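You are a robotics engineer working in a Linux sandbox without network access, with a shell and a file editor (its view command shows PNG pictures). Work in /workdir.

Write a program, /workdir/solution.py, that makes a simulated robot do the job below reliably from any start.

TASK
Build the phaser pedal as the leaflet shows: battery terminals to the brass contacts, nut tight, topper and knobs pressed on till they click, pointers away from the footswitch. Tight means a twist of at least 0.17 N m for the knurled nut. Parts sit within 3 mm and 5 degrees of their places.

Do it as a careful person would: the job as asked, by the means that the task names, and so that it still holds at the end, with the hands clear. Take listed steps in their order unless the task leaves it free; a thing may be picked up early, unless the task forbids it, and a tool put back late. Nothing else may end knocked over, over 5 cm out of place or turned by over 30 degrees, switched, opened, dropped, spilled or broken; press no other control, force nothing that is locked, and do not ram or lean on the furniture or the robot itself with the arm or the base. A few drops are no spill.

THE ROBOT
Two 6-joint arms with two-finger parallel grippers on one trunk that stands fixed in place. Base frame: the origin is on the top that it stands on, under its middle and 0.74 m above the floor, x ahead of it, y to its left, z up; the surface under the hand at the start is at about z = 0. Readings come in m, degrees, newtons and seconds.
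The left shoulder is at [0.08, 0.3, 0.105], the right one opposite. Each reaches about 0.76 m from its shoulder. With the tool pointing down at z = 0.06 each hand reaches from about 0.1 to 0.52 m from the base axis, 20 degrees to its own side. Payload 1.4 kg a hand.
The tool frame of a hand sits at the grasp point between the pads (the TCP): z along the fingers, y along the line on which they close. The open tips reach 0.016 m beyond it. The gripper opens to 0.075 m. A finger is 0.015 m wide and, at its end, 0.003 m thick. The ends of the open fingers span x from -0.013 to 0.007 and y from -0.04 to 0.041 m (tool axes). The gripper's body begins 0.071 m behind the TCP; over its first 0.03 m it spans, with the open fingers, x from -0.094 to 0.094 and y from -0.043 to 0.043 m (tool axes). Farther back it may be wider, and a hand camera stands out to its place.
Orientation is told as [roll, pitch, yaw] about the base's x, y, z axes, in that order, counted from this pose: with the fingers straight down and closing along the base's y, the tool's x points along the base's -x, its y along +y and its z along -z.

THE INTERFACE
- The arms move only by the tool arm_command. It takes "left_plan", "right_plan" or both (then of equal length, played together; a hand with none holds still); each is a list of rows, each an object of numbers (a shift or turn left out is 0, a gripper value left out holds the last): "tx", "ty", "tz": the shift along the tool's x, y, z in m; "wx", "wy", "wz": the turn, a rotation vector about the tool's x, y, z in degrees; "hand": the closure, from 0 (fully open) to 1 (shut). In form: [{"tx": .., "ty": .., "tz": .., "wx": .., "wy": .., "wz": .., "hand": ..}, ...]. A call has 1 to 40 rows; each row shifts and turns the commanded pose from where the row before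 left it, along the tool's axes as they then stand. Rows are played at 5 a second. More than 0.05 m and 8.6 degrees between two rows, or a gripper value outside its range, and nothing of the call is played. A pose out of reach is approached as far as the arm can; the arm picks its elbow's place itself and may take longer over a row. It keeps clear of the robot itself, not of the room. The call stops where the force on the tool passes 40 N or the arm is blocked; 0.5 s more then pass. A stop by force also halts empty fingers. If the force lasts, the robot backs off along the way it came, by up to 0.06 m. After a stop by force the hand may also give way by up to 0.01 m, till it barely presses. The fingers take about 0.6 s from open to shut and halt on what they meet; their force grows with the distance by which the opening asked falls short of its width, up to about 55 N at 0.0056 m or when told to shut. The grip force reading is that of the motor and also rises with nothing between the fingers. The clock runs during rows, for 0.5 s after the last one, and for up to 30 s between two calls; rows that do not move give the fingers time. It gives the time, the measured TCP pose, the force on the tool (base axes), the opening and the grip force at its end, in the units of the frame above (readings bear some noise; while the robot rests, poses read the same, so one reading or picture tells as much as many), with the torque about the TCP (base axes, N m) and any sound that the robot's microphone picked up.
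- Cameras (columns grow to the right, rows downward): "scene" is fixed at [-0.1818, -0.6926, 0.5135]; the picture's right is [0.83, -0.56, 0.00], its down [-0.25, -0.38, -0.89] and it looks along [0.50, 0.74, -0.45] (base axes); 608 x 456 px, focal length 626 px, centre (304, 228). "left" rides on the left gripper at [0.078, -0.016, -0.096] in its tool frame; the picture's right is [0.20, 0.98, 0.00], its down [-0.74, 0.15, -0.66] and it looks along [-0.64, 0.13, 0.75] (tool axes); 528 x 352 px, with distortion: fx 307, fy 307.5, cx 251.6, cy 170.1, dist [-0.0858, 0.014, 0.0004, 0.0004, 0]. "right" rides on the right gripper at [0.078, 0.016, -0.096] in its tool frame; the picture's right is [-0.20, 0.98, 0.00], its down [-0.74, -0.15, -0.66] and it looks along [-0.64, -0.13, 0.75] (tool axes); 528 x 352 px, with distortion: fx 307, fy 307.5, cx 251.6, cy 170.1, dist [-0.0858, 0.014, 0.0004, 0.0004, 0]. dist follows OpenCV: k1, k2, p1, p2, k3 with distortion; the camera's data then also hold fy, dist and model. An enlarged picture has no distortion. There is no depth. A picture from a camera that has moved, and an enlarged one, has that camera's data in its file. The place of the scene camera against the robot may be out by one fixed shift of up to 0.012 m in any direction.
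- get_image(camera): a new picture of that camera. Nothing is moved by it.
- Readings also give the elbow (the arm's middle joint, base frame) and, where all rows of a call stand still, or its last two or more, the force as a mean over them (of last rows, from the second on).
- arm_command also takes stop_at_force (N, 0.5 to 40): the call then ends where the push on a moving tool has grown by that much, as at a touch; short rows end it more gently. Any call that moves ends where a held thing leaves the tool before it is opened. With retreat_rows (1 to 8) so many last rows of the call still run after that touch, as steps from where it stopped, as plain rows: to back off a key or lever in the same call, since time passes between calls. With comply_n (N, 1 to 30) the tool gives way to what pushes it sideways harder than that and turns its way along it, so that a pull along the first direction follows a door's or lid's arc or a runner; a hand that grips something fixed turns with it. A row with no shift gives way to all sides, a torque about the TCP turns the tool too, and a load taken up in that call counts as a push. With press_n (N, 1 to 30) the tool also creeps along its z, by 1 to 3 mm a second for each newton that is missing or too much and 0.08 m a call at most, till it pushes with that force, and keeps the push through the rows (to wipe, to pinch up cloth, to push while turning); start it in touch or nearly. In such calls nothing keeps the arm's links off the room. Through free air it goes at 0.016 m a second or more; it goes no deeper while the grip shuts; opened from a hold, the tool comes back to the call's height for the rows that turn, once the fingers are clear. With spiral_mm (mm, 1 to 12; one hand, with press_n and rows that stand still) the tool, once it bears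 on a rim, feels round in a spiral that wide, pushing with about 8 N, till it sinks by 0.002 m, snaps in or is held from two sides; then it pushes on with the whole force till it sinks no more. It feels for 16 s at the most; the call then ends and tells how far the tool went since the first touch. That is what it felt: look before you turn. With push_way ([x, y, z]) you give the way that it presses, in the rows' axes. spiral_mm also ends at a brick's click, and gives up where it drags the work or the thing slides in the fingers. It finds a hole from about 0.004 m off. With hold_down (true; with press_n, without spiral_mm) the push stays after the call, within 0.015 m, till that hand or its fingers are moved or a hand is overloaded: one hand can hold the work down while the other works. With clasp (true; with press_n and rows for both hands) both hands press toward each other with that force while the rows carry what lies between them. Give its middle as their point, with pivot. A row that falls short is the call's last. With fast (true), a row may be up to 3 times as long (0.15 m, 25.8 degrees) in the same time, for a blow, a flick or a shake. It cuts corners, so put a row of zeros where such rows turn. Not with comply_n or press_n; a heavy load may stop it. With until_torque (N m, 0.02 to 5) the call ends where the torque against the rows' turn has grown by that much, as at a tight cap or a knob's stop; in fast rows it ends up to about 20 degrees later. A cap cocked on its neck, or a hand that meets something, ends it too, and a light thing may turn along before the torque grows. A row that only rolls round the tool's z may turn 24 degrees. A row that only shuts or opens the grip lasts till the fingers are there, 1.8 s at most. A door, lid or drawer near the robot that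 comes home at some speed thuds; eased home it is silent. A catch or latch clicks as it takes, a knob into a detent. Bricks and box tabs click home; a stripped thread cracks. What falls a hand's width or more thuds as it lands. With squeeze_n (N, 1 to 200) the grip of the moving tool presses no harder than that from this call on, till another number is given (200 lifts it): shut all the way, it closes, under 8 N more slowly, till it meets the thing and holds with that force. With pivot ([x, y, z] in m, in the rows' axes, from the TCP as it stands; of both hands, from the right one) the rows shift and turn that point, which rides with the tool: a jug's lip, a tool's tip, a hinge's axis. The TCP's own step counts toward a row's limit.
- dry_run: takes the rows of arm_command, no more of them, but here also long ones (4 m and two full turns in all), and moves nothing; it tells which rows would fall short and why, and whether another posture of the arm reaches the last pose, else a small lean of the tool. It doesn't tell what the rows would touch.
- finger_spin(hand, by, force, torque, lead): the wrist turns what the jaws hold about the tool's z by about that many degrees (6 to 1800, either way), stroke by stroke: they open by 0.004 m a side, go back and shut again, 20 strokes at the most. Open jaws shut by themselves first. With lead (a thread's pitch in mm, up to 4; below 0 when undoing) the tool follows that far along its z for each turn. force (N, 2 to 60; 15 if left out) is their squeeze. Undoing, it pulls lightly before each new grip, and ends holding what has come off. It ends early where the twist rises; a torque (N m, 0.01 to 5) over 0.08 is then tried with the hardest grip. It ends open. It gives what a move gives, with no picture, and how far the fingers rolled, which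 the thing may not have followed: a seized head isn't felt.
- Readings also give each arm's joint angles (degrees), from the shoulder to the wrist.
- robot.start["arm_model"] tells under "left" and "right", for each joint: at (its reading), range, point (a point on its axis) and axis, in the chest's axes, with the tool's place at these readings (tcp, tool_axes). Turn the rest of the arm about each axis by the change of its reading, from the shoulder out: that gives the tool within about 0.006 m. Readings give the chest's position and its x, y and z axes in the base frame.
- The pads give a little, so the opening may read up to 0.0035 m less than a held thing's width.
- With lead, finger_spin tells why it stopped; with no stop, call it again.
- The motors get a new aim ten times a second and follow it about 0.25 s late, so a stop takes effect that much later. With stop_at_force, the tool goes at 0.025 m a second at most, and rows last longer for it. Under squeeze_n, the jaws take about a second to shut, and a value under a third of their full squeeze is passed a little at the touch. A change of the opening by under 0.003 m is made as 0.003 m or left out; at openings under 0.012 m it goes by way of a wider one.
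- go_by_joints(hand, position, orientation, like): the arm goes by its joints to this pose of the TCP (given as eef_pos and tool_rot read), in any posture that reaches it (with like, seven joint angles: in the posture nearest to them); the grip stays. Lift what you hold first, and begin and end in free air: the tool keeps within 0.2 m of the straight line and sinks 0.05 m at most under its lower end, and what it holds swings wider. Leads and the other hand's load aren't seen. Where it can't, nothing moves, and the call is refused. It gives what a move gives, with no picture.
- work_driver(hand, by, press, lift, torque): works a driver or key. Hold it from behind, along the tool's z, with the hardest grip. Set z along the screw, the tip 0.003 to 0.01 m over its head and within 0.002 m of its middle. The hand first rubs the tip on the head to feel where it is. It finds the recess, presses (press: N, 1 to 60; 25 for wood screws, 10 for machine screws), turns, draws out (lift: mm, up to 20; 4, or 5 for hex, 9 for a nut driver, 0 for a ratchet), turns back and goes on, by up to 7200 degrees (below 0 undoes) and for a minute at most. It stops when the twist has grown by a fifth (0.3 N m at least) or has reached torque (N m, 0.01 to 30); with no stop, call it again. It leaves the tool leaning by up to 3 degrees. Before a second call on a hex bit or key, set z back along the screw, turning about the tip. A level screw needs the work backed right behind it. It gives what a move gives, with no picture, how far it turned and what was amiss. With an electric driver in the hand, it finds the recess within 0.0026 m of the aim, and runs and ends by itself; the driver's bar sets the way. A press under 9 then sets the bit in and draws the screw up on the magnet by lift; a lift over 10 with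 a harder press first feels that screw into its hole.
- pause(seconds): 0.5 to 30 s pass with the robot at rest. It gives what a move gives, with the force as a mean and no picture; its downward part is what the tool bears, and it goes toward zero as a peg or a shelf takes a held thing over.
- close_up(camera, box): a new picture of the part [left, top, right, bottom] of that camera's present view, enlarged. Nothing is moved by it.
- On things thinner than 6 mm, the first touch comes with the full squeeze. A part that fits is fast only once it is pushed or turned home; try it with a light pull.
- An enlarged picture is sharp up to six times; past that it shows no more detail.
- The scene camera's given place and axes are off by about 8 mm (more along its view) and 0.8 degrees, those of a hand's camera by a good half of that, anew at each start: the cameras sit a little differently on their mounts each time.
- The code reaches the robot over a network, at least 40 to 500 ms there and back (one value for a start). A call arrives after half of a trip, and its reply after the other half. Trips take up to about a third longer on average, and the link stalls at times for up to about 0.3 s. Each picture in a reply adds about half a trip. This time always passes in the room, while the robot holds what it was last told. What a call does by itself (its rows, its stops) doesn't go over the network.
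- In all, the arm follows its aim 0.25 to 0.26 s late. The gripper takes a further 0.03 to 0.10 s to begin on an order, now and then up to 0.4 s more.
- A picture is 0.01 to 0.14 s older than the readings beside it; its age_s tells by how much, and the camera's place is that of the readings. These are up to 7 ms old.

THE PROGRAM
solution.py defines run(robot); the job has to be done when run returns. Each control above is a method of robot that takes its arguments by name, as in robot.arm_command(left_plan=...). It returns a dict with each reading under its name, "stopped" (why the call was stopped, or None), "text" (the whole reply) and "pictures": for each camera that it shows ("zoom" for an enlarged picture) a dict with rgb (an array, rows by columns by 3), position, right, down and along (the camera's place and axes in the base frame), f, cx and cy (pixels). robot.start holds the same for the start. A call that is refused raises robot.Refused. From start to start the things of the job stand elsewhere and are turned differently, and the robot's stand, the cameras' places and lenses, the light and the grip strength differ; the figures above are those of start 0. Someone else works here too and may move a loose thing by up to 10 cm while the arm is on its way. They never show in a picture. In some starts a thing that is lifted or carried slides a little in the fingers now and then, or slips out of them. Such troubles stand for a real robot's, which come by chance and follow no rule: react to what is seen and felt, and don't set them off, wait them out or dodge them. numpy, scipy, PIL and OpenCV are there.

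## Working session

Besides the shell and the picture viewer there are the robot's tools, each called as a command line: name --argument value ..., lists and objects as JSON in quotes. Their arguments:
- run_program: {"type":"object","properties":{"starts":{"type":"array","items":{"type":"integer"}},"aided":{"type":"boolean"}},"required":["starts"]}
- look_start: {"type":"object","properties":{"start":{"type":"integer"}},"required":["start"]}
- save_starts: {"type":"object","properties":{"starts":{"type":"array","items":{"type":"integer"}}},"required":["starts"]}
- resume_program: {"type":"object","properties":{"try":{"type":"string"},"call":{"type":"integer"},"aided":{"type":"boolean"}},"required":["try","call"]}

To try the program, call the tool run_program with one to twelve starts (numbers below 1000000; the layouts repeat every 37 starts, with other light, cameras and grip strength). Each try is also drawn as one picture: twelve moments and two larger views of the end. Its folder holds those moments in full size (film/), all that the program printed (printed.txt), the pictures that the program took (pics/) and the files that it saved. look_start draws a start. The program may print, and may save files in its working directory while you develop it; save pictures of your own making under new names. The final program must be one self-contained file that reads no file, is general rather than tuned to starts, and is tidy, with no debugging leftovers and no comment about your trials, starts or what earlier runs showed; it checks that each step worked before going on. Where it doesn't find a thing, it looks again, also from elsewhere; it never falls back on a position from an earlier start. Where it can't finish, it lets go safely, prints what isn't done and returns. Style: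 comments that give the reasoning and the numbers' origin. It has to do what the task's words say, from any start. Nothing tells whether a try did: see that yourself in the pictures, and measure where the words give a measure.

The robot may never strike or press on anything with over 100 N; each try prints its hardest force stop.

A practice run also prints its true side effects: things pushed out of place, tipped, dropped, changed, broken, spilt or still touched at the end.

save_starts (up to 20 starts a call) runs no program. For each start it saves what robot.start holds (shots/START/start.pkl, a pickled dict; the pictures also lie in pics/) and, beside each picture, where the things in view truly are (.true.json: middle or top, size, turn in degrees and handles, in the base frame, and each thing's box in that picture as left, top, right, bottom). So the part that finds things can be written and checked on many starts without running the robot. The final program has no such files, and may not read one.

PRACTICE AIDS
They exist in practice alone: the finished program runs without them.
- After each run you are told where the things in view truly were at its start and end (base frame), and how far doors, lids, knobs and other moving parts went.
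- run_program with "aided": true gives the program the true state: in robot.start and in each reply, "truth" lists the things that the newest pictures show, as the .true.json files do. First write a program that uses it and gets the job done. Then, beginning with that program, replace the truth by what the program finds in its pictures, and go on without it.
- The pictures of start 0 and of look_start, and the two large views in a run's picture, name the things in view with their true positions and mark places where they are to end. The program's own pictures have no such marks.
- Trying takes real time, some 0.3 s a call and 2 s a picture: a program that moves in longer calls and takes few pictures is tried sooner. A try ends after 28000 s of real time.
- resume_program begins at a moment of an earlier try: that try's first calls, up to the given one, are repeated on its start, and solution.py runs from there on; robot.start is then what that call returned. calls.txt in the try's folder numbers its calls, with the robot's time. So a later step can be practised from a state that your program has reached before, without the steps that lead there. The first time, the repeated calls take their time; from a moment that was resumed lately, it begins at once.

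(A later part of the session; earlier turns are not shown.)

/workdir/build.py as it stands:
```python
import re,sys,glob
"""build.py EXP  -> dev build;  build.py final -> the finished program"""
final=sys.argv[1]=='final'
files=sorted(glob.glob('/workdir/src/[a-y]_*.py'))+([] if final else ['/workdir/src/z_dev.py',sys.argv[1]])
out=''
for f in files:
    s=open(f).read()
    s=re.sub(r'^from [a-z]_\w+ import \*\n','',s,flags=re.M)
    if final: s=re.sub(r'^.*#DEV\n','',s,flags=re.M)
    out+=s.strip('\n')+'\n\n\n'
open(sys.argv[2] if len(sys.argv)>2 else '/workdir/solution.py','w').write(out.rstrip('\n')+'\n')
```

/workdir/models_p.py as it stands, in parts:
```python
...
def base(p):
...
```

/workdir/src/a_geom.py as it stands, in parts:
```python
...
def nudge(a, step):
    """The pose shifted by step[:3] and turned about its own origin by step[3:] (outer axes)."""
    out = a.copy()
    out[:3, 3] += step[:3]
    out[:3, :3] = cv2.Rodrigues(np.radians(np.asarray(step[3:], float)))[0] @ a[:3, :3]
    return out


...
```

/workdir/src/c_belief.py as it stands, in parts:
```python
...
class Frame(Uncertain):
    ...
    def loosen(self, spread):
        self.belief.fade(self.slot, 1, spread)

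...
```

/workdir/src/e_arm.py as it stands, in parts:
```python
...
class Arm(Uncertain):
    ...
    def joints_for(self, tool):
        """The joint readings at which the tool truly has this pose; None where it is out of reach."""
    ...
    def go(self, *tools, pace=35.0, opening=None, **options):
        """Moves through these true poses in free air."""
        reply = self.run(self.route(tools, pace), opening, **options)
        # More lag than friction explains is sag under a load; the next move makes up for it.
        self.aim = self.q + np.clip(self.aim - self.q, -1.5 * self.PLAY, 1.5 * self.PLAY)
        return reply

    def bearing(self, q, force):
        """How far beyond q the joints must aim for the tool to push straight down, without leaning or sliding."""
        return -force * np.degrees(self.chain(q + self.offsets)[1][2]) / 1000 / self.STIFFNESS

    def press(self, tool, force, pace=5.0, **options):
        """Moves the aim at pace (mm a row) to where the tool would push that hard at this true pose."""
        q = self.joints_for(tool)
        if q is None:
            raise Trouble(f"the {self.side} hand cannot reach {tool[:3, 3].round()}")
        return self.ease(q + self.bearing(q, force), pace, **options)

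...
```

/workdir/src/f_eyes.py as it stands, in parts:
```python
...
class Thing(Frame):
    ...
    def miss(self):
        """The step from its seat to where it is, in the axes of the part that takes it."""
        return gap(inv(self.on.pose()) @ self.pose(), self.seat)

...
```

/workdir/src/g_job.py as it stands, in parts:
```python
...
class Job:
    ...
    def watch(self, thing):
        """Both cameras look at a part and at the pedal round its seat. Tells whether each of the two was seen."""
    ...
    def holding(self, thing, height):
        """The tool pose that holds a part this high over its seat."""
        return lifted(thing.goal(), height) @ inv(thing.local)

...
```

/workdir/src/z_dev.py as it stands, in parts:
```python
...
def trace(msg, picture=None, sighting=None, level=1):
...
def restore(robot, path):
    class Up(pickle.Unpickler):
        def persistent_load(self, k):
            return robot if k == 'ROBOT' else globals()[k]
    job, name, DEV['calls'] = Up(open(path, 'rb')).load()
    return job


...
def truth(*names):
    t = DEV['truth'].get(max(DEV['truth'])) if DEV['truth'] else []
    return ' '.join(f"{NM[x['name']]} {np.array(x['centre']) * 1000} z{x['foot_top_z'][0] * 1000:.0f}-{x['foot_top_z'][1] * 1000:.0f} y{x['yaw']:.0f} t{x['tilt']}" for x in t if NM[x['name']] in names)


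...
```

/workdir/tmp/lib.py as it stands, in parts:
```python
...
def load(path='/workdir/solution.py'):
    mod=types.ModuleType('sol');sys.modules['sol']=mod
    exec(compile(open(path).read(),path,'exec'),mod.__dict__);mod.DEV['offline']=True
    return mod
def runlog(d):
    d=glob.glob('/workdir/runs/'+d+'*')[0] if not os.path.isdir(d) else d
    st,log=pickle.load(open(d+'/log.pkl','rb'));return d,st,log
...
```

```bash
cd /workdir/tmp; cat lib.py; cat > t5.py <<'EOF'
from lib import *
import matplotlib
EOF
python3 -c "import matplotlib; print(matplotlib.__version__)"; cat > t5.py <<'EOF'
from lib import *
S=load()
for run in ('026_start1','026_start8'):
    d,st,log=runlog(run);D=pickle.load(open(d+'/id.pkl','rb'))
    for side in('right',):
        A=np.array([x[2] for x in D if x[0]==side and x[1]=='stair']);Q=np.array([x[3] for x in D if x[0]==side and x[1]=='stair'])
        print(run);print((A[:,0]*100).round().astype(int));print((Q*100).T.round().astype(int))
        for tag in('slow','dither'):
            E=np.array([(x[3]-x[2]) for x in D if x[0]==side and x[1]==tag]);print(run,side,tag,'mean',E.mean(0),'sd',E.std(0))
EOF
python3 t5.py
```

```text
import sys,types,pickle,glob,os
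import numpy as np,cv2
sys.path.insert(0,'/workdir')
def load(path='/workdir/solution.py'):
    mod=types.ModuleType('sol');sys.modules['sol']=mod
    exec(compile(open(path).read(),path,'exec'),mod.__dict__);mod.DEV['offline']=True
    return mod
def runlog(d):
    d=glob.glob('/workdir/runs/'+d+'*')[0] if not os.path.isdir(d) else d
    st,log=pickle.load(open(d+'/log.pkl','rb'));return d,st,log
def zooms(d): return sorted(glob.glob(d+'/pics/*zoom.png'),key=lambda f:int(os.path.basename(f).split('_')[0]))
026_start1
[  15   30   45   60   75   90  105  120  105   90   75   60   45   30   15    0  -15  -30  -45  -60  -75  -90 -105 -120 -105  -90  -75  -60  -45  -30  -15    0   15   30   45   60   75   90  105  120]
[[   1   31   24   72   84  100  121  116  119  103   95   91   92   75   38   49   32   16  -11  -20  -42  -57  -84  -85  -79  -75  -59  -57  -29  -28    1   -1   30   33   61   58   81   78  102  125]
 [   6    0   -1   16   50   76   94  124  121   96  104  106   83   45   49   33   35   18   -1   -7  -12  -62  -67  -81  -84  -86  -85  -83  -53  -47  -39  -35   -3   13   31   34   57   66  103   92]
 [   7   70   85   69   63   68   92  111  107   91   85   64   53   28   -1  -11  -36  -59  -48  -57  -77  -76  -93  -98  -98  -97  -83  -81  -90  -63  -45  -11   -6   14   45   54   73   98   87  116]
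 [  10    5    4   30   55   91  106  129  127   92  108   95   86   46   64   27   19   23  -16  -19  -15  -47  -62  -79  -80  -70  -57  -56  -29  -22  -10  -16    9   44   43   40   60   80  125  103]
 [   1   21   26   58   55   78  106   95   99  101   72   75   52   44    4   11   -8  -14  -48  -40  -63  -72 -111  -96 -105 -110  -67  -79  -44  -51  -13  -16   22   12   45   41   55   74   85  119]
 [   1   21   14   52   53   79   90   83   86   92   73   69   61   55   28   29   12    6  -11  -20  -42  -48  -64  -96 -100 -105  -90  -58  -39  -38  -19  -21    0    3   21   18   80   77   80  113]]
026_start1 right slow mean [ 0.17  0.06  0.02  0.17 -0.01  0.03] sd [0.07 0.36 0.15 0.12 0.18 0.09]
026_start1 right dither mean [ 0.15  0.03 -0.12  0.29 -0.05 -0.04] sd [0.06 0.08 0.21 0.16 0.1  0.13]
026_start8
[  15   30   45   60   75   90  105  120  105   90   75   60   45   30   15    0  -15  -30  -45  -60  -75  -90 -105 -120 -105  -90  -75  -60  -45  -30  -15    0   15   30   45   60   75   90  105  120]
[[  21   42   50   56   59   75   95  110   84   97   92   66   54   42   51   25   19   -5  -32  -44  -60  -78  -81 -102  -97  -69  -78  -75  -45  -31  -20  -10   -5    8   36   44   53   78  111  117]
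 [  15   14   24   61   55   61  109  113  130  117  116  101  102   89   36    3   13  -18  -12  -28  -46  -67  -69  -96  -98  -94  -90  -90  -75  -40   -4  -12  -11   14   31   23   75   67   82   99]
 [  -4   27   22   40   42   71   68  138   90   88   88   84   43   33   16   11    0   -4  -20  -50  -74  -92 -104 -112 -111  -82  -76  -63  -46  -62  -44    7   18   21   24   64   73   94  104  127]
 [  25   26   69  108   90  100  134  122  118   93   98   90   95   87   26    3   18  -27  -15  -28  -44  -76  -79 -114 -110 -106  -81  -80  -59  -17    9    2   -2   37   65   46   93   75  117  112]
 [   6   25   35   46   46   69   96  111   83   91  100   70   64   46   52   14   19   12  -33  -41  -48  -60  -76  -89  -80  -73  -89  -84  -62  -46  -38  -32  -36  -11   22   26   42   55  100  105]
 [  21   32   50   55   58   74   93   97   92   96  101   75   73   71   41   15    9   -5  -32  -35  -41  -50  -73  -95  -90  -82  -80  -76  -56  -42  -40  -40  -35   38   46   54   61   77  110  115]]
026_start8 right slow mean [ 0.06  0.09 -0.02  0.18  0.01 -0.07] sd [0.13 0.28 0.17 0.17 0.26 0.19]
026_start8 right dither mean [ 0.03  0.06 -0.14  0.26  0.04 -0.11] sd [0.05 0.1  0.19 0.13 0.06 0.06]Traceback (most recent call last):
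  File "<string>", line 1, in <module>
    import matplotlib; print(matplotlib.__version__)
    ^^^^^^^^^^^^^^^^^
ModuleNotFoundError: No module named 'matplotlib'
```

```bash
cd /workdir; sed -n '/^422 /,/^450 /p' runs/025_start1/trace.txt | cut -c1-150; python3 - <<'EOF'
import sys;sys.path.insert(0,'tmp')
from lib import *
S=load()
d,st,log=runlog('026_start8');D=pickle.load(open(d+'/id.pkl','rb'))
R=[e[3] for e in log if e[0]=='call'][-60:-20]
for r in R[:24]: print(r['right_eef_pos'],r['right_tool_rot'],r['right_joint angles'],'|',r['left_eef_pos'],r['left_tool_rot'],r['left_joint angles'])
EOF
```

```text
422 493.1    see black knob r33 0.51/0.76 s1 len 95 d[-0.25  0.44  0.44  0.18  0.24 -0.18]
422 493.1   held black knob: [ 1.45 -0.3  -0.54 -0.07  0.46  0.16]
424 496.6    see shell r34 0.62/0.85 s2 len 274 d[-0.85 -0.35  0.03  0.05  0.09 -0.25]
424 496.6    see circuit board r34 0.21/0.77 s4 len 57 d[-0.07  0.03 -0.23  0.02 -0.17  0.07]
424 496.6    see black knob r34 0.50/0.77 s0 len 95 d[-0.04  0.05  0.09  0.07 -0.06  0.1 ]
425 496.6    see shell l35 0.56/0.84 s7 len 284 d[ 0.12 -0.94 -2.07 -0.07  0.26 -0.08]
425 496.6    see circuit board l35 0.26/0.74 s6 len 92 d[ 0.11 -0.24 -0.39  0.07 -0.09 -0.05]
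425 496.6    see black knob l35 0.51/0.83 s1 len 70 d[ 0.13  0.12 -0.26  0.07 -0.05 -0.16]
425 496.6   watch black knob: miss [ 0.38  1.15 37.39  0.14  0.   -0.07] doubt [0.27 0.18 0.27 0.37 0.28 0.8 ]
427 498.7    see shell r36 0.63/0.86 s4 len 264 d[ 0.52  0.29  0.33  0.1   0.05 -0.1 ]
427 498.7    see circuit board r36 0.18/0.79 s1 len 37 d[-0.01 -0.02 -0.17  0.02 -0.03  0.03]
427 498.7    see black knob r36 0.49/0.79 s0 len 95 d[-0.05  0.01  0.11 -0.03 -0.07  0.07]
428 498.7    see shell l37 0.54/0.84 s6 len 275 d[ 0.42 -0.23 -0.5  -0.05  0.07  0.01]
428 498.7    see circuit board l37 0.22/0.71 s3 len 62 d[ 0.07 -0.08 -0.17 -0.   -0.04  0.03]
428 498.7    see black knob l37 0.51/0.82 s2 len 67 d[-0.05 -0.05 -0.2  -0.05 -0.02 -0.24]
428 498.7   watch black knob: miss [-1.98 -0.87 19.36 -0.32  0.33 -0.22] doubt [0.22 0.14 0.23 0.3  0.23 0.67]
430 500.8    see shell r38 0.56/0.85 s21 len 242 d[ 0.22 -0.92 -0.15 -0.02  0.03 -0.27]
430 500.8    see black knob r38 0.49/0.76 s0 len 95 d[-0.03  0.    0.04 -0.04 -0.01  0.11]
431 500.8    see shell l39 0.55/0.84 s10 len 279 d[ 0.24 -0.12 -0.34 -0.04  0.06  0.01]
431 500.8    see circuit board l39 0.20/0.74 s2 len 74 d[ 0.03 -0.04 -0.1  -0.01 -0.02  0.03]
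431 500.8    see black knob l39 0.52/0.82 s1 len 67 d[-0.06  0.01 -0.09 -0.07 -0.   -0.03]
431 500.8   watch black knob: miss [-0.6  -0.14 15.3  -0.17  0.2  -0.04] doubt [0.2  0.13 0.21 0.26 0.2  0.59]
433 502.9    see shell r40 0.61/0.85 s2 len 251 d[ 0.12  0.3  -0.06  0.02 -0.01 -0.02]
433 502.9    see black knob r40 0.49/0.75 s0 len 95 d[-0.04  0.01  0.04 -0.01  0.01  0.09]
434 502.9    see shell l41 0.55/0.84 s15 len 275 d[ 0.22 -0.11 -0.32 -0.05  0.06  0.01]
434 502.9    see circuit board l41 0.19/0.73 s2 len 84 d[-0.   -0.01 -0.06 -0.01 -0.01  0.03]
434 502.9    see black knob l41 0.50/0.80 s0 len 67 d[-0.05  0.01  0.01 -0.04  0.02 -0.04]
434 502.9   watch black knob: miss [-0.89  0.06 13.34 -0.23  0.05  0.21] doubt [0.19 0.12 0.2  0.24 0.18 0.54]
436 505.0    see shell r42 0.61/0.86 s1 len 251 d[-0.11  0.03 -0.21  0.02  0.06 -0.04]
436 505.0    see black knob r42 0.47/0.76 s0 len 96 d[-0.06  0.02  0.07  0.02  0.02  0.04]
437 505.0    see shell l43 0.55/0.83 s19 len 276 d[ 0.21 -0.1  -0.3  -0.06  0.06  0.01]
437 505.0    see circuit board l43 0.19/0.75 s2 len 76 d[ 0.03 -0.02 -0.08 -0.02 -0.    0.02]
437 505.0    see black knob l43 0.50/0.83 s0 len 67 d[-0.01  0.   -0.07 -0.03  0.01 -0.02]
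437 505.0   watch black knob: miss [-1.   -0.39 10.57  0.05  0.25 -0.07] doubt [0.18 0.12 0.19 0.22 0.17 0.49]
439 507.1    see shell r44 0.62/0.86 s2 len 245 d[ 0.27 -0.19 -0.11  0.01  0.   -0.03]
439 507.1    see black knob r44 0.48/0.76 s0 len 96 d[-0.03  0.    0.05 -0.01  0.01  0.06]
440 507.1    see shell l45 0.54/0.83 s25 len 276 d[ 0.2  -0.09 -0.3  -0.06  0.06  0.01]
440 507.1    see circuit board l45 0.19/0.75 s2 len 74 d[ 0.03 -0.02 -0.07 -0.02 -0.    0.01]
440 507.1    see black knob l45 0.50/0.83 s1 len 67 d[ 0.    0.01 -0.15 -0.01 -0.01 -0.02]
440 507.1   watch black knob: miss [-0.84 -0.41 10.48  0.03  0.25 -0.02] doubt [0.17 0.11 0.18 0.21 0.16 0.46]
442 509.2    see shell r46 0.61/0.86 s4 len 266 d[-0.52  0.16 -0.13 -0.02  0.08 -0.01]
442 509.2    see black knob r46 0.49/0.78 s0 len 96 d[-0.01  0.    0.02 -0.   -0.01  0.05]
443 509.2    see shell l47 0.53/0.82 s33 len 278 d[ 0.24 -0.12 -0.35 -0.07  0.07  0.01]
443 509.2    see circuit board l47 0.20/0.70 s1 len 78 d[ 0.03 -0.02 -0.06 -0.02 -0.    0.02]
443 509.2    see black knob l47 0.49/0.81 s1 len 67 d[ 0.01 -0.01 -0.16 -0.03 -0.01 -0.03]
443 509.2   watch black knob: miss [ 1.54  0.82 12.89  0.03 -0.33 -0.01] doubt [0.17 0.11 0.18 0.2  0.16 0.43]
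443 509.2 black knob lined up [ 1.54  0.82 12.89  0.03 -0.33 -0.01] w 15.100000000000001
443 509.2 CHECKPOINT over at call 443
446 512.7    see shell r48 0.63/0.86 s1 len 265 d[ 0.05  0.23 -0.3   0.04 -0.01 -0.07]
446 512.7    see black knob r48 0.48/0.76 s0 len 97 d[ 0.08  0.1   0.01  0.31 -0.24  0.04]
447 512.7    see shell l49 0.56/0.83 s0 len 339 d[-0.07  0.07 -0.01 -0.01  0.01  0.04]
447 512.7    see circuit board l49 0.20/0.72 s1 len 83 d[-0.11  0.    0.01  0.   -0.02  0.01]
447 512.7    see black knob l49 0.50/0.80 s0 len 67 d[-0.06  0.06  0.14  0.06  0.04 -0.15]
447 512.7   watch black knob: miss [ 1.9   1.08 10.5   1.09 -0.58 -0.19] doubt [0.23 0.16 0.23 0.42 0.33 0.83]
447 512.7 f 0 Fz 3.2 miss [ 1.9   1.08 10.5   1.09 -0.58 -0.19]  | knob [ 291. -200.   15.] z6-23 y-90 t0 knob [ 321. -245.   15.] z6-23 y-90 t0 knob 
449 514.7    see shell r50 0.62/0.86 s3 len 263 d[ 0.02 -0.02 -0.47  0.01 -0.06  0.1 ]
449 514.7    see black knob r50 0.48/0.76 s1 len 97 d[-0.1  -0.19  0.04 -0.66  0.19  0.34]
450 514.7    see shell l51 0.56/0.83 s0 len 339 d[ 0.01  0.08 -0.03 -0.01  0.01 -0.05]
[0.3982, -0.2961, 0.1191] [0.4, 1.9, 0.1] [0.4, 26.7, 0.0, 73.3, 82.0, 89.6, 0.4] | [0.2786, 0.0626, 0.1328] [0.2, -0.2, 20.2] [40.7, 15.5, 0.0, 85.2, 79.4, 90.3, 60.8]
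[0.3982, -0.2961, 0.1191] [0.4, 1.9, 0.1] [0.4, 26.7, 0.0, 73.3, 82.0, 89.6, 0.4] | [0.1799, 0.2163, 0.1533] [-0.1, -2.9, 0.0] [28.3, -21.2, 0.0, 114.8, 83.8, 91.3, 28.2]
[0.2797, -0.0595, 0.1348] [0.0, -0.2, 20.0] [44.4, 20.6, 0.0, 77.8, 81.4, 90.1, 24.5] | [0.1798, 0.2164, 0.1532] [-0.1, -2.9, 0.0] [28.3, -21.2, 0.0, 114.8, 83.8, 91.3, 28.2]
[0.2783, -0.0592, 0.1343] [-0.2, 0.1, 20.0] [44.6, 20.9, 0.0, 77.7, 81.6, 90.1, 24.6] | [0.1798, 0.2164, 0.1532] [-0.1, -2.9, 0.0] [28.3, -21.2, 0.0, 114.8, 83.8, 91.3, 28.2]
[0.2769, -0.0596, 0.1332] [-0.5, 0.3, 20.1] [44.9, 20.9, 0.0, 78.0, 81.6, 90.3, 24.8] | [0.1798, 0.2164, 0.1532] [-0.1, -2.9, 0.0] [28.2, -21.2, 0.0, 114.8, 83.8, 91.3, 28.2]
[0.2756, -0.0605, 0.1331] [-0.8, 0.7, 20.0] [44.9, 21.0, 0.0, 78.0, 82.0, 90.4, 24.9] | [0.1798, 0.2164, 0.1532] [-0.1, -2.9, 0.0] [28.2, -21.2, 0.0, 114.9, 83.8, 91.3, 28.2]
[0.2741, -0.062, 0.1308] [-1.3, 1.5, 20.0] [45.0, 21.4, 0.0, 78.1, 82.5, 90.6, 25.0] | [0.1798, 0.2164, 0.1532] [-0.1, -2.9, 0.0] [28.2, -21.2, 0.0, 114.9, 83.8, 91.3, 28.2]
[0.2744, -0.0614, 0.1309] [-1.2, 1.3, 20.0] [45.0, 21.3, 0.0, 78.2, 82.2, 90.5, 25.0] | [0.1797, 0.2165, 0.1532] [-0.1, -2.9, 0.0] [28.2, -21.2, 0.0, 114.9, 83.8, 91.3, 28.2]
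[0.2731, -0.0622, 0.1296] [-1.6, 1.6, 20.0] [45.2, 21.4, 0.0, 78.3, 82.4, 90.8, 25.2] | [0.1797, 0.2165, 0.1531] [-0.1, -2.9, 0.0] [28.2, -21.2, 0.0, 114.9, 83.8, 91.3, 28.2]
[0.272, -0.0627, 0.1274] [-2.2, 2.2, 20.0] [45.4, 21.9, 0.0, 78.3, 82.8, 91.0, 25.3] | [0.1797, 0.2165, 0.1531] [-0.1, -2.9, 0.0] [28.2, -21.2, 0.0, 114.9, 83.8, 91.3, 28.2]
[0.2701, -0.064, 0.1246] [-2.6, 2.7, 20.1] [45.5, 21.8, 0.0, 79.1, 82.6, 91.2, 25.4] | [0.1797, 0.2165, 0.1531] [0.0, -2.9, 0.0] [28.2, -21.2, 0.0, 114.9, 83.8, 91.3, 28.2]
[0.2721, -0.0629, 0.1254] [-2.2, 2.5, 19.9] [45.2, 22.0, 0.0, 78.7, 82.6, 91.0, 25.4] | [0.1797, 0.2166, 0.1531] [0.0, -2.9, 0.0] [28.2, -21.2, 0.0, 114.9, 83.8, 91.3, 28.2]
[0.2725, -0.0618, 0.1259] [-2.1, 2.1, 20.0] [45.4, 21.9, 0.0, 78.7, 82.2, 91.0, 25.4] | [0.1797, 0.2166, 0.1531] [0.0, -2.9, 0.0] [28.2, -21.2, 0.0, 114.9, 83.8, 91.3, 28.2]
[0.2727, -0.0623, 0.126] [-2.2, 2.1, 19.9] [45.3, 21.9, 0.0, 78.6, 82.3, 91.0, 25.4] | [0.1797, 0.2166, 0.1531] [0.0, -2.9, 0.0] [28.2, -21.2, 0.0, 114.9, 83.8, 91.3, 28.2]
[0.2735, -0.0625, 0.1269] [-1.8, 2.0, 19.9] [45.1, 21.7, 0.0, 78.6, 82.2, 90.8, 25.2] | [0.1796, 0.2166, 0.1531] [0.0, -2.9, 0.0] [28.2, -21.2, 0.0, 114.9, 83.8, 91.3, 28.2]
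[0.2749, -0.0619, 0.1284] [-1.6, 1.7, 19.8] [45.0, 21.8, 0.0, 78.1, 82.3, 90.7, 25.2] | [0.1796, 0.2166, 0.1531] [0.0, -2.9, 0.0] [28.2, -21.2, 0.0, 114.9, 83.8, 91.3, 28.2]
[0.2755, -0.0615, 0.1294] [-1.3, 1.5, 19.7] [44.9, 21.6, 0.0, 78.1, 82.2, 90.6, 25.1] | [0.1796, 0.2166, 0.1531] [0.0, -2.8, 0.0] [28.2, -21.2, 0.0, 114.9, 83.8, 91.3, 28.2]
[0.2774, -0.0594, 0.1323] [-0.8, 0.3, 20.1] [44.9, 21.1, 0.0, 77.9, 81.6, 90.6, 24.8] | [0.1796, 0.2167, 0.153] [0.0, -2.8, 0.0] [28.2, -21.2, 0.0, 114.9, 83.8, 91.3, 28.2]
[0.2785, -0.0591, 0.1342] [-0.2, -0.1, 20.1] [44.7, 20.7, 0.0, 77.9, 81.3, 90.3, 24.6] | [0.1796, 0.2167, 0.153] [0.0, -2.8, 0.0] [28.2, -21.2, 0.0, 114.9, 83.8, 91.3, 28.2]
[0.2788, -0.0596, 0.1342] [-0.3, 0.0, 20.1] [44.7, 20.8, 0.0, 77.8, 81.5, 90.3, 24.5] | [0.1796, 0.2167, 0.153] [0.0, -2.8, 0.0] [28.2, -21.2, 0.0, 114.9, 83.8, 91.3, 28.2]
[0.281, -0.0591, 0.1357] [0.1, -0.7, 20.0] [44.4, 20.6, 0.0, 77.7, 81.1, 90.2, 24.4] | [0.1796, 0.2167, 0.153] [0.0, -2.8, 0.0] [28.2, -21.2, 0.0, 114.9, 83.8, 91.3, 28.2]
[0.2814, -0.0593, 0.1362] [0.5, -0.5, 20.0] [44.1, 20.6, 0.0, 77.5, 81.2, 89.8, 24.2] | [0.1796, 0.2167, 0.153] [0.0, -2.8, 0.0] [28.2, -21.2, 0.0, 114.9, 83.8, 91.3, 28.2]
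[0.2829, -0.0586, 0.1381] [0.8, -1.0, 19.9] [44.0, 20.4, 0.0, 77.3, 81.0, 89.7, 24.1] | [0.1796, 0.2168, 0.153] [0.0, -2.8, 0.0] [28.2, -21.2, 0.0, 114.9, 83.8, 91.3, 28.2]
[0.2845, -0.0581, 0.1399] [1.1, -1.5, 19.8] [43.8, 20.2, 0.0, 77.0, 80.9, 89.6, 24.0] | [0.1796, 0.2168, 0.153] [0.0, -2.8, 0.0] [28.2, -21.2, 0.0, 114.9, 83.8, 91.3, 28.2]
```

```bash
cd /workdir; python3 - <<'EOF'
import sys;sys.path.insert(0,'tmp')
from lib import *
d,st,log=runlog('025_start1')
r=[e[3] for e in log if e[0]=='call' and e[1]=='close_up'][5];print({k:v for k,v in r.items() if k not in('truth','zoom')})
EOF
cat > tmp/exp.py <<'EOF'
def main(robot):
    job = restore(robot, '/workdir/runs/025_start1/ck443.pkl')
    thing, arm = job.parts[7], job.arms[1]
    rng = np.random.default_rng(2)
    E = 10.5
    for k in range(8):
        arm.go(job.holding(thing, E + 9), pace=10)
        arm.go(job.holding(thing, E + 4), pace=10)
        job.watch(thing); m0 = thing.miss()
        arm.press(job.holding(thing, E - 4), 1.5, pace=2.5)
        m1 = thing.miss()
        thing.loosen([.2, .2, .2, .5, .5, .5]); job.base.loosen([.3, .3, 0, 0, 0, .2])
        job.watch(thing)
        trace(f'tap {m0[:3]} -> {m1[:3]} seen {thing.miss()[:3]} F {arm.push}')
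    for k in range(6):
        off = np.r_[2.2 * np.cos(k * 1.05), 2.2 * np.sin(k * 1.05), 0, 0, 0, 0]
        arm.go(job.holding(thing, E + 9), pace=10)
        arm.go(nudge(job.holding(thing, E + 4), off), pace=10)
        arm.press(nudge(job.holding(thing, E - 4), off), 1.5, pace=2.5)
        m1 = thing.miss()
        n = 32
        t = np.arange(1, n + 1)
        R = np.minimum(t / 3, 1) * 6 * (1 - t / n / 1.5)
        path = []
        for r_, a in zip(R, t * np.pi / 4):
            q = arm.joints_for(nudge(job.holding(thing, E - 4), np.r_[r_ * np.cos(a), r_ * np.sin(a), 0, 0, 0, 0] + off))
            path.append(q + arm.bearing(q, 1.5))
        q = arm.joints_for(job.holding(thing, E - 4))
        arm.run(path + [q + arm.bearing(q, 1.5)])
        m2 = thing.miss()
        thing.loosen([.2, .2, .2, .5, .5, .5]); job.base.loosen([.6, .6, 0, 0, 0, .4])
        job.watch(thing)
        trace(f'rub {m1[:3]} -> {m2[:3]} seen {thing.miss()[:3]} F {arm.push} | {truth("base")}')
EOF
python3 build.py tmp/exp.py
```

```text
{'stopped': None, 'text': '3.24 times; it has an f, cx and cy of its own', '3.24 times; it has an f, cx and cy of its own': ''}
```

resume_program --try "025_start1" --call 443 --aided true

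```text
start 1: the program ran to its end; ended at 636 s after 92 calls; force stops 0; side effects: phaser knob black is still touched; picture: runs/028_start1/film.png
truly, at the start (base frame, m): pedal base middle [0.302, -0.036, 0.034], turned -93.0 degrees; pedal jack middle [0.233, 0.246, 0.016], turned -68.0 degrees; pedal jack middle [0.284, 0.267, 0.016], turned -68.0 degrees; block battery middle [0.358, 0.253, 0.015], turned -68.0 degrees; phaser circuit board middle [0.278, 0.188, 0.032], turned -68.0 degrees; pedal shell middle [0.291, -0.143, 0.027], turned -90.0 degrees; knurled nut middle [0.231, -0.2, 0.011], turned 0.0 degrees; footswitch topper middle [0.261, -0.244, 0.013], turned 0.0 degrees; pointer knob middle [0.321, -0.245, 0.015], turned -90.0 degrees; teal band t-shirt middle [0.513, -0.271, 0.032], its own corners (two of the hem, then the upper outer ends) [[0.434, -0.275, 0.001], [0.506, -0.267, 0.001], [0.562, -0.369, 0.001], [0.458, -0.194, 0.001]], the middle of its top edge [0.597, -0.293, 0.005], 21% lying open; pedal electronics board middle [0.304, 0.231, 0.008], turned -68.0 degrees; pedal leaflet middle [0.595, 0.293, 0.133], turned -91.0 degrees; pedal hardware board middle [0.291, -0.183, 0.005], turned -90.0 degrees; lantern pane middle [0.363, 0.447, -0.217], turned -90.0 degrees; lantern pane middle [0.311, 0.447, -0.217], turned -90.0 degrees; lantern glass board middle [0.285, 0.355, -0.24], turned -90.0 degrees
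truly, at the end (base frame, m): pedal base middle [0.301, -0.036, 0.034], turned -93.0 degrees; pedal jack middle [0.33, -0.019, 0.017], turned 87.0 degrees; phaser circuit board middle [0.333, -0.037, 0.044], turned -93.0 degrees; pedal shell middle [0.302, -0.036, 0.028], turned -92.0 degrees; knurled nut middle [0.252, -0.034, 0.053], turned -24.0 degrees; footswitch topper middle [0.252, -0.034, 0.066], turned -3.0 degrees; pointer knob middle [0.291, -0.2, 0.015], turned -90.0 degrees; pointer knob middle [0.321, -0.245, 0.015], turned -90.0 degrees; pointer knob middle [0.322, -0.039, 0.07], turned -92.0 degrees; pedal hardware board middle [0.291, -0.182, 0.005], turned -90.0 degrees; pedal electronics board middle [0.304, 0.231, 0.008], turned -68.0 degrees; teal band t-shirt middle [0.513, -0.271, 0.032], its own corners (two of the hem, then the upper outer ends) [[0.434, -0.275, 0.001], [0.506, -0.267, 0.001], [0.562, -0.369, 0.001], [0.458, -0.194, 0.001]], the middle of its top edge [0.597, -0.293, 0.005], 21% lying open; pedal leaflet middle [0.595, 0.293, 0.133], turned -91.0 degrees
450 515.0 tap [ 0.52 -0.14 14.12] -> [ 0.48 -1.03  9.13] seen [-0.23 -0.42  9.39] F 2.3
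457 521.2 tap [ 0.2  -0.53 13.67] -> [-0.08 -0.95  3.48] seen [-0.49 -0.31  3.42] F 1.0
464 527.5 tap [ 0.17 -0.48 14.74] -> [-0.23 -1.47  4.26] seen [-0.1  -1.12  4.19] F -0.3
471 533.8 tap [-0.16 -0.77 14.97] -> [ 0.58 -0.58  4.69] seen [ 0.39 -0.54  4.5 ] F 1.3
478 539.9 tap [-0.04 -0.05 16.19] -> [ 0.79 -0.27  9.  ] seen [0.26 0.06 8.93] F 0.0
485 546.0 tap [-0.54 -0.74 15.96] -> [ 0.55 -0.32  7.97] seen [0.62 0.05 7.85] F 0.2
492 552.1 tap [-0.66 -1.16 13.24] -> [ 0.31 -0.46  6.96] seen [ 0.34 -0.38  7.22] F 0.7
499 558.2 tap [-0.34 -0.78 14.52] -> [ 0.88 -1.52  5.44] seen [ 0.29 -0.71  5.27] F 0.1
505 571.2 rub [ 1.72 -0.06  9.74] -> [-0.51 -0.62  3.27] seen [-0.01 -0.91  3.15] F -0.2 | base [301. -36.  34.] z0-67 y-93 t0
511 583.9 rub [1.45 1.71 9.54] -> [1.52 1.29 9.84] seen [1.39 1.22 9.99] F 4.5 | base [301. -36.  34.] z0-67 y-93 t0
517 596.7 rub [-0.72  0.67  9.6 ] -> [-0.1   1.01  9.81] seen [-0.81  1.93 10.02] F 1.2 | base [301. -36.  34.] z0-67 y-93 t0
523 609.6 rub [-2.01 -1.    9.8 ] -> [-2.12 -1.37  9.7 ] seen [-2.68 -1.07 10.12] F 0.9 | base [301. -36.  34.] z0-67 y-93 t0
529 622.5 rub [-1.1  -3.21 10.55] -> [-1.74 -1.67  9.93] seen [-2.18 -1.88 10.71] F 1.5 | base [301. -36.  34.] z0-67 y-93 t0
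535 635.0 rub [ 0.6  -3.32 10.61] -> [-0.14 -1.83 10.79] seen [ 0.55 -2.35 10.35] F 1.9 | base [301. -36.  34.] z0-67 y-93 t0
real 414.4007692337036 cpu 9.801690126
```

```bash
cd /workdir; for r in 021 022 023 024; do echo "=== $r"; sed -n '/^def main/,$p' runs/${r}_start1/solution.py; cut -c1-170 runs/${r}_start1/printed.txt | tail -16; done
```

```text
=== 021
def main(robot):
    job = restore(robot, '/workdir/runs/015_start1/ck240.pkl')
    nut, arm = job.nut, job.arms[1]
    for a in job.arms: a.aim = a.q + a.lag
    arm.aim = arm.solve(lifted(arm.chain(arm.q)[0], -8), arm.q)[0]
    nut.hand_to(job.base, [.3, .3, .5, 1, 1, 2]); arm.load = None
    arm.relax(44)
    arm.go(lifted(arm.pose(), 10))
    job.stand_by(job.arms[0], nut.goal()[:3, 3] + 10 * UP)
    def look(tag):
        job.base.loosen([1, 1, 0, 0, 0, 1])
        ok = job.watch(nut)
        trace(f'{tag} miss {nut.miss()} tool-nut {arm.pose()[:3, 3] - nut.pose()[:3, 3]} q6 {arm.q[5]:.0f}')
        if not all(ok):
            raise Trouble('lost')
    def at(yaw):
        return hand_pose(np.r_[nut.goal()[:2, 3], max(nut.pose()[2, 3] + 1, nut.goal()[2, 3] + 2.5) + TIP], yaw)
    way = nut.pose()[:2, 3] - arm.points[0, :2]; mid = np.degrees(np.arctan2(way[1], way[0]))
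    for k in range(15):
        start = mid + 100; start += wrap(yaw_of(nut.pose()) + 15 - start, 30)
        if not arm.reaches(at(start)): start -= 30
        now = yaw_of(arm.pose())
        arm.roll(at(now), -((start - now) % 360), 20)
        look('back')
        if norm(gap(arm.pose(), at(start))[:3]) > 2.5:
            arm.go(at(start), pace=10)
        lift = nut.miss()[2]
        checkpoint(job, 'stroke')
        arm.stay(opening=0, squeeze_n=200)
        if lift < 0.8:
            break
        by = max(b for b in range(100, 250, 5) if arm.reaches(at(start) @ pose(yaw=b), at(start) @ pose(yaw=b - 30))) - 5
        r = arm.roll(at(start), by, 20, 5, until_torque=0.15)
        nut.put(job.base, pose((FOOTSWITCH_X, 0, nut.seat[2, 3] + lift - by / 360), yaw_of(nut.local) + yaw_of(arm.pose()) - start), [.3, .3, .3, .5, .5, 4])
        arm.relax(40)
    r = arm.roll(at(start), 200, 3, 12, until_torque=0.08)
    trace(f'seat? {r["stopped"]} Mz {r["right_moment"][2]} tool yaw {yaw_of(arm.pose()):.1f} from {start:.1f}'); show_truth('nut', 'base')
    checkpoint(job, 'seated')
    if r['stopped']:
      y0 = yaw_of(arm.pose())
      arm.press(at(y0), 15)
      for k in range(1, 26):
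        r = arm.press(at(y0 - 1.5 * k), 15, pace=1)
        t = DEV['truth'].get(max(DEV['truth']))
        trace(f'{1.5 * k} turned {wrap(y0 - yaw_of(arm.pose())):.1f} Mz {r["right_moment"][2]} Fz {r["right_force"][2]} w {arm.opening:.1f} off {gap(arm.pose(), at(y0))[:3]} ' + ' '.join(f"{NM[x['name']]} {x['yaw']}" for x in t if NM[x['name']] in ('nut', 'base')) + str([l for l in r['text'].split('\n') if 'ound' in l or 'stop' in l] or ''))
        if r['stopped']: break
247 259.8 back miss [-0.16  0.63  6.53  0.57  0.25  1.79] tool-nut [ 0.19 -2.08 16.36] q6 -101
254 272.1 back miss [ -0.28   0.27   5.84   0.33  -0.27 141.71] tool-nut [-0.4  -1.84 15.19] q6 -88
260 277.7 back miss [ -0.51   0.14   5.37   0.56  -0.82 141.91] tool-nut [-1.03 -0.57 14.98] q6 -93
268 290.5 back miss [ -0.43   0.09   4.91   0.28   0.36 -77.97] tool-nut [-0.46 -0.06 15.65] q6 -89
Traceback (most recent call last):
  File "solution.py", line 1461, in run
    main(robot)
    ~~~~^^^^^^^
  File "solution.py", line 1492, in main
    arm.roll(at(now), -((start - now) % 360), 20)
    ~~~~~~~~^^^^^^^^^^^^^^^^^^^^^^^^^^^^^^^^^^^^^
  File "solution.py", line 825, in roll
    raise Trouble(f"the {self.side} hand cannot turn that far")
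<run_path>.Trouble: the right hand cannot turn that far

real 109.61413145065308 cpu 2.31273646
=== 022
def main(robot):
    job = restore(robot, '/workdir/runs/021_start1/ck268.pkl')
    nut, arm = job.nut, job.arms[1]
    def look(tag):
        job.base.loosen([1, 1, 0, 0, 0, 1])
        ok = job.watch(nut)
        trace(f'{tag} miss {nut.miss()} tool-nut {arm.pose()[:3, 3] - nut.pose()[:3, 3]} q6 {arm.q[5]:.0f}')
        if not all(ok):
            raise Trouble('lost')
    def at(yaw):
        return hand_pose(np.r_[nut.goal()[:2, 3], max(nut.pose()[2, 3] + 1, nut.goal()[2, 3] + 2.5) + TIP], yaw)
    way = nut.pose()[:2, 3] - arm.points[0, :2]; mid = np.degrees(np.arctan2(way[1], way[0]))
    for k in range(15):
        start = mid + 100; start += wrap(yaw_of(nut.pose()) + 15 - start, 30)
        if not arm.reaches(at(start)): start -= 30
        now = yaw_of(arm.pose())
        if k: arm.roll(at(now), wrap(now - mid) - wrap(start - mid), 20)
        look('back')
        if norm(gap(arm.pose(), at(start))[:3]) > 2.5:
            arm.go(at(start), pace=10)
        lift = nut.miss()[2]
        checkpoint(job, 'stroke')
        trace(f'grip off {gap(arm.pose(), at(start))}')
        arm.stay(opening=0, squeeze_n=200)
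        trace(f'w {arm.opening:.1f}')
        if lift < 0.8:
            break
        by = max(b for b in range(100, 250, 5) if arm.reaches(at(start) @ pose(yaw=b), at(start) @ pose(yaw=b - 30))) - 5
        r = arm.roll(at(start), by, 20, 5)
        nut.put(job.base, pose((FOOTSWITCH_X, 0, nut.seat[2, 3] + lift - by / 360), yaw_of(nut.local) + yaw_of(arm.pose()) - start), [.3, .3, .3, .5, .5, 4])
        arm.relax(40)
    arm.press(at(start), 12)
    r = arm.roll(at(start), 200, 3, 12, until_torque=0.08)
    trace(f'seat? {r["stopped"]} Mz {r["right_moment"][2]} tool yaw {yaw_of(arm.pose()):.1f} from {start:.1f}'); show_truth('nut', 'base')
    checkpoint(job, 'seated')
    if r['stopped']:
      y0 = yaw_of(arm.pose())
      arm.press(at(y0), 15)
      for k in range(1, 26):
        r = arm.press(at(y0 - 1.5 * k), 15, pace=1)
        t = DEV['truth'].get(max(DEV['truth']))
        trace(f'{1.5 * k} turned {wrap(y0 - yaw_of(arm.pose())):.1f} Mz {r["right_moment"][2]} Fz {r["right_force"][2]} w {arm.opening:.1f} off {gap(arm.pose(), at(y0))[:3]} ' + ' '.join(f"{NM[x['name']]} {x['yaw']}" for x in t if NM[x['name']] in ('nut', 'base')) + str([l for l in r['text'].split('\n') if 'ound' in l or 'stop' in l] or ''))
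        if r['stopped']: break
342 411.9 16.5 turned 12.5 Mz 0.64 Fz 14.9 w 22.4 off [-3.56 -2.65 -2.66] base -103.0 nut -42.0
343 413.2 18.0 turned 14.8 Mz 0.5 Fz 13.2 w 22.4 off [-4.25 -2.65 -2.74] base -104.0 nut -44.0
344 414.4 19.5 turned 15.6 Mz 0.5 Fz 12.8 w 22.4 off [-4.34 -2.75 -2.92] base -105.0 nut -45.0
345 415.7 21.0 turned 17.3 Mz 0.54 Fz 12.5 w 22.4 off [-5.13 -2.55 -3.01] base -106.0 nut -46.0
346 417.0 22.5 turned 17.9 Mz 0.62 Fz 15.3 w 22.4 off [-5.12 -2.55 -3.  ] base -106.0 nut -47.0
347 418.2 24.0 turned 20.1 Mz 0.58 Fz 13.5 w 22.7 off [-5.61 -2.75 -3.08] base -108.0 nut -48.0
348 419.5 25.5 turned 23.5 Mz 0.23 Fz 12.8 w 22.7 off [-5.6  -2.85 -3.05] base -108.0 nut -52.0
349 420.8 27.0 turned 25.1 Mz 0.23 Fz 12.8 w 22.4 off [-5.39 -2.95 -3.14] base -108.0 nut -54.0
350 422.0 28.5 turned 26.8 Mz 0.22 Fz 12.9 w 22.4 off [-5.38 -2.96 -3.12] base -108.0 nut -55.0
351 423.3 30.0 turned 28.1 Mz 0.21 Fz 11.3 w 22.4 off [-5.37 -3.06 -3.11] base -108.0 nut -57.0
352 424.6 31.5 turned 29.5 Mz 0.28 Fz 12.0 w 22.4 off [-5.26 -2.96 -3.  ] base -108.0 nut -58.0
353 425.9 33.0 turned 30.9 Mz 0.26 Fz 13.7 w 22.4 off [-5.35 -2.96 -2.99] base -108.0 nut -60.0
354 427.1 34.5 turned 32.3 Mz 0.27 Fz 14.0 w 22.4 off [-5.35 -2.96 -3.08] base -108.0 nut -61.0
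355 428.4 36.0 turned 34.1 Mz 0.24 Fz 13.7 w 22.4 off [-5.44 -3.07 -3.16] base -108.0 nut -63.0
356 429.7 37.5 turned 35.3 Mz 0.3 Fz 12.8 w 22.4 off [-5.33 -3.07 -3.05] base -108.0 nut -64.0
real 475.3252775669098 cpu 4.692136456
=== 023
def main(robot):
    job = restore(robot, '/workdir/runs/022_start1/ck326.pkl')
    nut, arm = job.nut, job.arms[1]
    def at(yaw):
        return hand_pose(nut.goal()[:3, 3] + (5 + TIP) * UP, yaw)
    def say(tag, r):
        t = DEV['truth'].get(max(DEV['truth']))
        trace(f'{tag} yaw {yaw_of(arm.pose()):.1f} Mz {r["right_moment"][2]} Fz {r["right_force"][2]} w {arm.opening:.1f} off {gap(arm.pose(), at(0))[:3]} ' + ' '.join(f"{NM[x['name']]} {x['yaw']}" for x in t if NM[x['name']] in ('nut', 'base')) + str([l[:40] for l in r['text'].split('\n') if 'ound' in l or 'stop' in l] or ''))
    start = yaw_of(arm.pose()); start += wrap(yaw_of(nut.pose()) + 15 - start, 30)
    say('go', arm.go(at(start), pace=10))
    say('shut', arm.stay(3, opening=0, squeeze_n=200))
    say('press', arm.press(at(start), 11))
    for k in range(2):
        r = arm.roll(at(start - 105 * k), 105, 3, 11, until_torque=0.1); say('roll', r)
        if r['stopped']: break
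    checkpoint(job, 'seated')
    y0 = yaw_of(arm.pose())
    say('press', arm.press(at(y0), 12))
    for k in range(1, 22):
        r = arm.press(at(y0 - 2 * k), 12, pace=1); say(2 * k, r)
        if r['stopped']: break
338 400.2 14 yaw 138.4 Mz -0.01 Fz 14.3 w 22.1 off [ 0.18 -0.97 -0.23] base -93.0 nut 27.0
339 401.7 16 yaw 136.5 Mz 0.04 Fz 12.9 w 22.1 off [-0.2  -0.87 -0.31] base -93.0 nut 25.0
340 403.2 18 yaw 134.8 Mz 0.08 Fz 12.6 w 21.8 off [-0.08 -1.07 -0.49] base -93.0 nut 23.0
341 404.6 20 yaw 132.7 Mz 0.08 Fz 12.1 w 21.8 off [-0.16 -1.07 -0.47] base -93.0 nut 21.0
342 406.1 22 yaw 130.6 Mz 0.0 Fz 12.4 w 21.8 off [-0.15 -1.17 -0.36] base -93.0 nut 19.0
343 407.6 24 yaw 128.6 Mz 0.04 Fz 12.1 w 21.8 off [-0.13 -1.27 -0.44] base -93.0 nut 17.0
344 409.1 26 yaw 127.3 Mz 0.05 Fz 11.5 w 22.1 off [-0.22 -1.37 -0.52] base -93.0 nut 16.0
345 410.5 28 yaw 125.0 Mz 0.05 Fz 12.3 w 22.1 off [-0.2  -1.47 -0.6 ] base -93.0 nut 13.0
346 412.0 30 yaw 122.8 Mz 0.06 Fz 11.6 w 22.1 off [ 0.01 -1.57 -0.89] base -93.0 nut 11.0
347 413.4 32 yaw 121.2 Mz 0.05 Fz 12.7 w 22.1 off [-0.17 -1.47 -0.78] base -93.0 nut 9.0
348 414.9 34 yaw 119.3 Mz 0.12 Fz 11.2 w 22.1 off [-0.26 -1.67 -0.86] base -93.0 nut 7.0
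349 416.4 36 yaw 117.6 Mz 0.09 Fz 12.5 w 22.1 off [-0.15 -1.67 -0.85] base -93.0 nut 6.0
350 417.8 38 yaw 115.6 Mz 0.15 Fz 12.1 w 22.1 off [-0.24 -1.77 -0.93] base -93.0 nut 4.0
351 419.3 40 yaw 113.6 Mz 0.15 Fz 11.9 w 22.1 off [-0.22 -1.86 -0.92] base -93.0 nut 2.0
352 420.8 42 yaw 111.5 Mz 0.09 Fz 13.0 w 22.1 off [-0.31 -1.85 -0.8 ] base -93.0 nut 0.0
real 138.03498530387878 cpu 1.030438498
=== 024
def main(robot):
    job = restore(robot, '/workdir/runs/023_start1/ck330.pkl')
    nut, arm = job.nut, job.arms[1]
    def at(yaw):
        return hand_pose(nut.goal()[:3, 3] + (5 + TIP) * UP, yaw)
    def say(tag, r):
        t = DEV['truth'].get(max(DEV['truth']))
        trace(f'{tag} yaw {yaw_of(arm.pose()):.1f} Mz {r["right_moment"][2]} Fz {r["right_force"][2]} w {arm.opening:.1f} off {gap(arm.pose(), at(0))[:3]} ' + ' '.join(f"{NM[x['name']]} {x['yaw']}" for x in t if NM[x['name']] in ('nut', 'base')) + str([l[:40] for l in r['text'].split('\n') if 'ound' in l or 'stop' in l] or ''))
    y0 = yaw_of(arm.pose()) - 42
    arm.take(robot.start); DEV['calls'] = 352
    q = arm.joints_for(at(y0)); arm.aim = q + arm.bearing(q, 12)
    for k in range(1, 36):
        r = arm.press(at(y0 - 3 * k), 12 + min(k, 10), pace=1.5); say(3 * k, r)
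        if r['stopped']: break
373 451.6 63 yaw 50.8 Mz 0.47 Fz 20.5 w 23.5 off [-4.41 -4.61 -2.78] base -93.0 nut -38.0
374 453.0 66 yaw 48.5 Mz 0.61 Fz 19.5 w 23.5 off [-4.7  -4.9  -2.76] base -93.0 nut -38.0
375 454.5 69 yaw 47.0 Mz 0.79 Fz 19.9 w 23.5 off [-4.79 -4.9  -2.75] base -93.0 nut -39.0
376 456.0 72 yaw 44.7 Mz 0.94 Fz 20.0 w 23.5 off [-5.08 -4.8  -2.74] base -93.0 nut -41.0
377 457.4 75 yaw 37.5 Mz 0.24 Fz 21.1 w 22.4 off [-6.95 -4.57 -2.4 ] base -93.0 nut -41.0
378 458.9 78 yaw 34.8 Mz 0.31 Fz 21.3 w 22.1 off [-7.64 -4.47 -2.67] base -93.0 nut -42.0
379 460.4 81 yaw 32.2 Mz 0.32 Fz 22.1 w 21.8 off [-8.03 -4.66 -2.45] base -93.0 nut -42.0
380 461.9 84 yaw 30.1 Mz 0.46 Fz 22.5 w 21.8 off [-8.32 -4.76 -2.44] base -93.0 nut -42.0
381 463.3 87 yaw 27.5 Mz 0.51 Fz 21.7 w 21.8 off [-8.81 -4.65 -2.31] base -93.0 nut -42.0
382 464.8 90 yaw 23.0 Mz 0.32 Fz 20.7 w 22.1 off [-8.98 -4.35 -2.96] base -93.0 nut -42.0
383 466.3 93 yaw 20.5 Mz 0.39 Fz 18.2 w 22.1 off [-8.97 -4.05 -3.24] base -93.0 nut -42.0
384 467.7 96 yaw 17.9 Mz 0.42 Fz 19.8 w 22.1 off [-9.26 -3.65 -3.43] base -93.0 nut -42.0
385 469.2 99 yaw 14.9 Mz 0.45 Fz 19.8 w 22.1 off [-9.75 -3.45 -3.7 ] base -93.0 nut -42.0
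386 470.7 102 yaw 11.4 Mz 0.28 Fz 18.1 w 22.1 off [-10.33  -3.14  -3.27] base -93.0 nut -43.0
387 472.1 105 yaw 6.9 Mz 0.0 Fz 0.4 w 0.0 off [-27.59  -4.12   3.51] base -93.0 nut -43.0['stopped in row 3 (right hand): the held ']
real 162.3040919303894 cpu 0.969076465
```

```bash
cd /workdir; grep -h "the held" runs/*/trace.txt | cut -c1-500 | head -3; grep -h "meet the other" runs/*/trace.txt | cut -c1-600 | head -2; grep -h "heard" runs/*/trace.txt | sed 's/.*heard/heard/' | cut -c1-40 | sort | uniq -c; grep -h "stopped in" runs/*/trace.txt | sed 's/.*stopped in row [0-9]*//' | cut -c1-90 | sort | uniq -c | sort -rn | head
```

```text
333 431.4       arm_command fast=False until_torque=0.15 F[ 0.2 -0.1  0.3] M[ 0.   -0.07  0.02] w0.0 stopped in row 24 (right hand): the held thing left the tool; the commanded pose is now the measured one | stopped in row 24 (right hand): the held thing left the tool; the commanded pose is now the measured one
333 431.4 by 220 Mz 0.02 Fz 0.3 [0. 0.] stopped in row 24 (right hand): the held
387 472.1       arm_command  F[-0.6  0.9  0.4] M[-0.03  0.12  0.  ] w0.0 stopped in row 3 (right hand): the held thing left the tool; the commanded pose is now the measured one | stopped in row 3 (right hand): the held thing left the tool; the commanded pose is now the measured one
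245 257.7       arm_command  F[-1.  -1.3  0.9] M[ 0.1   0.01 -0.01] w33.3 None | right hand out of reach, approached as far as the arm can: row 8 (row 8: the arm would meet the other arm; short by 0.0 m and 18.0 degrees)
      1 heard: snap
      1 heard: snap | topper [252. -34.  66.] z5
      7  (right hand): the torque grew by the amount asked; the commanded pose is now the measured
      2  (right hand): the held thing left the tool; the commanded pose is now the measured one
      1  (right hand): the torqu']
      1  (right hand): the held ']
      1  (right hand): the held
```

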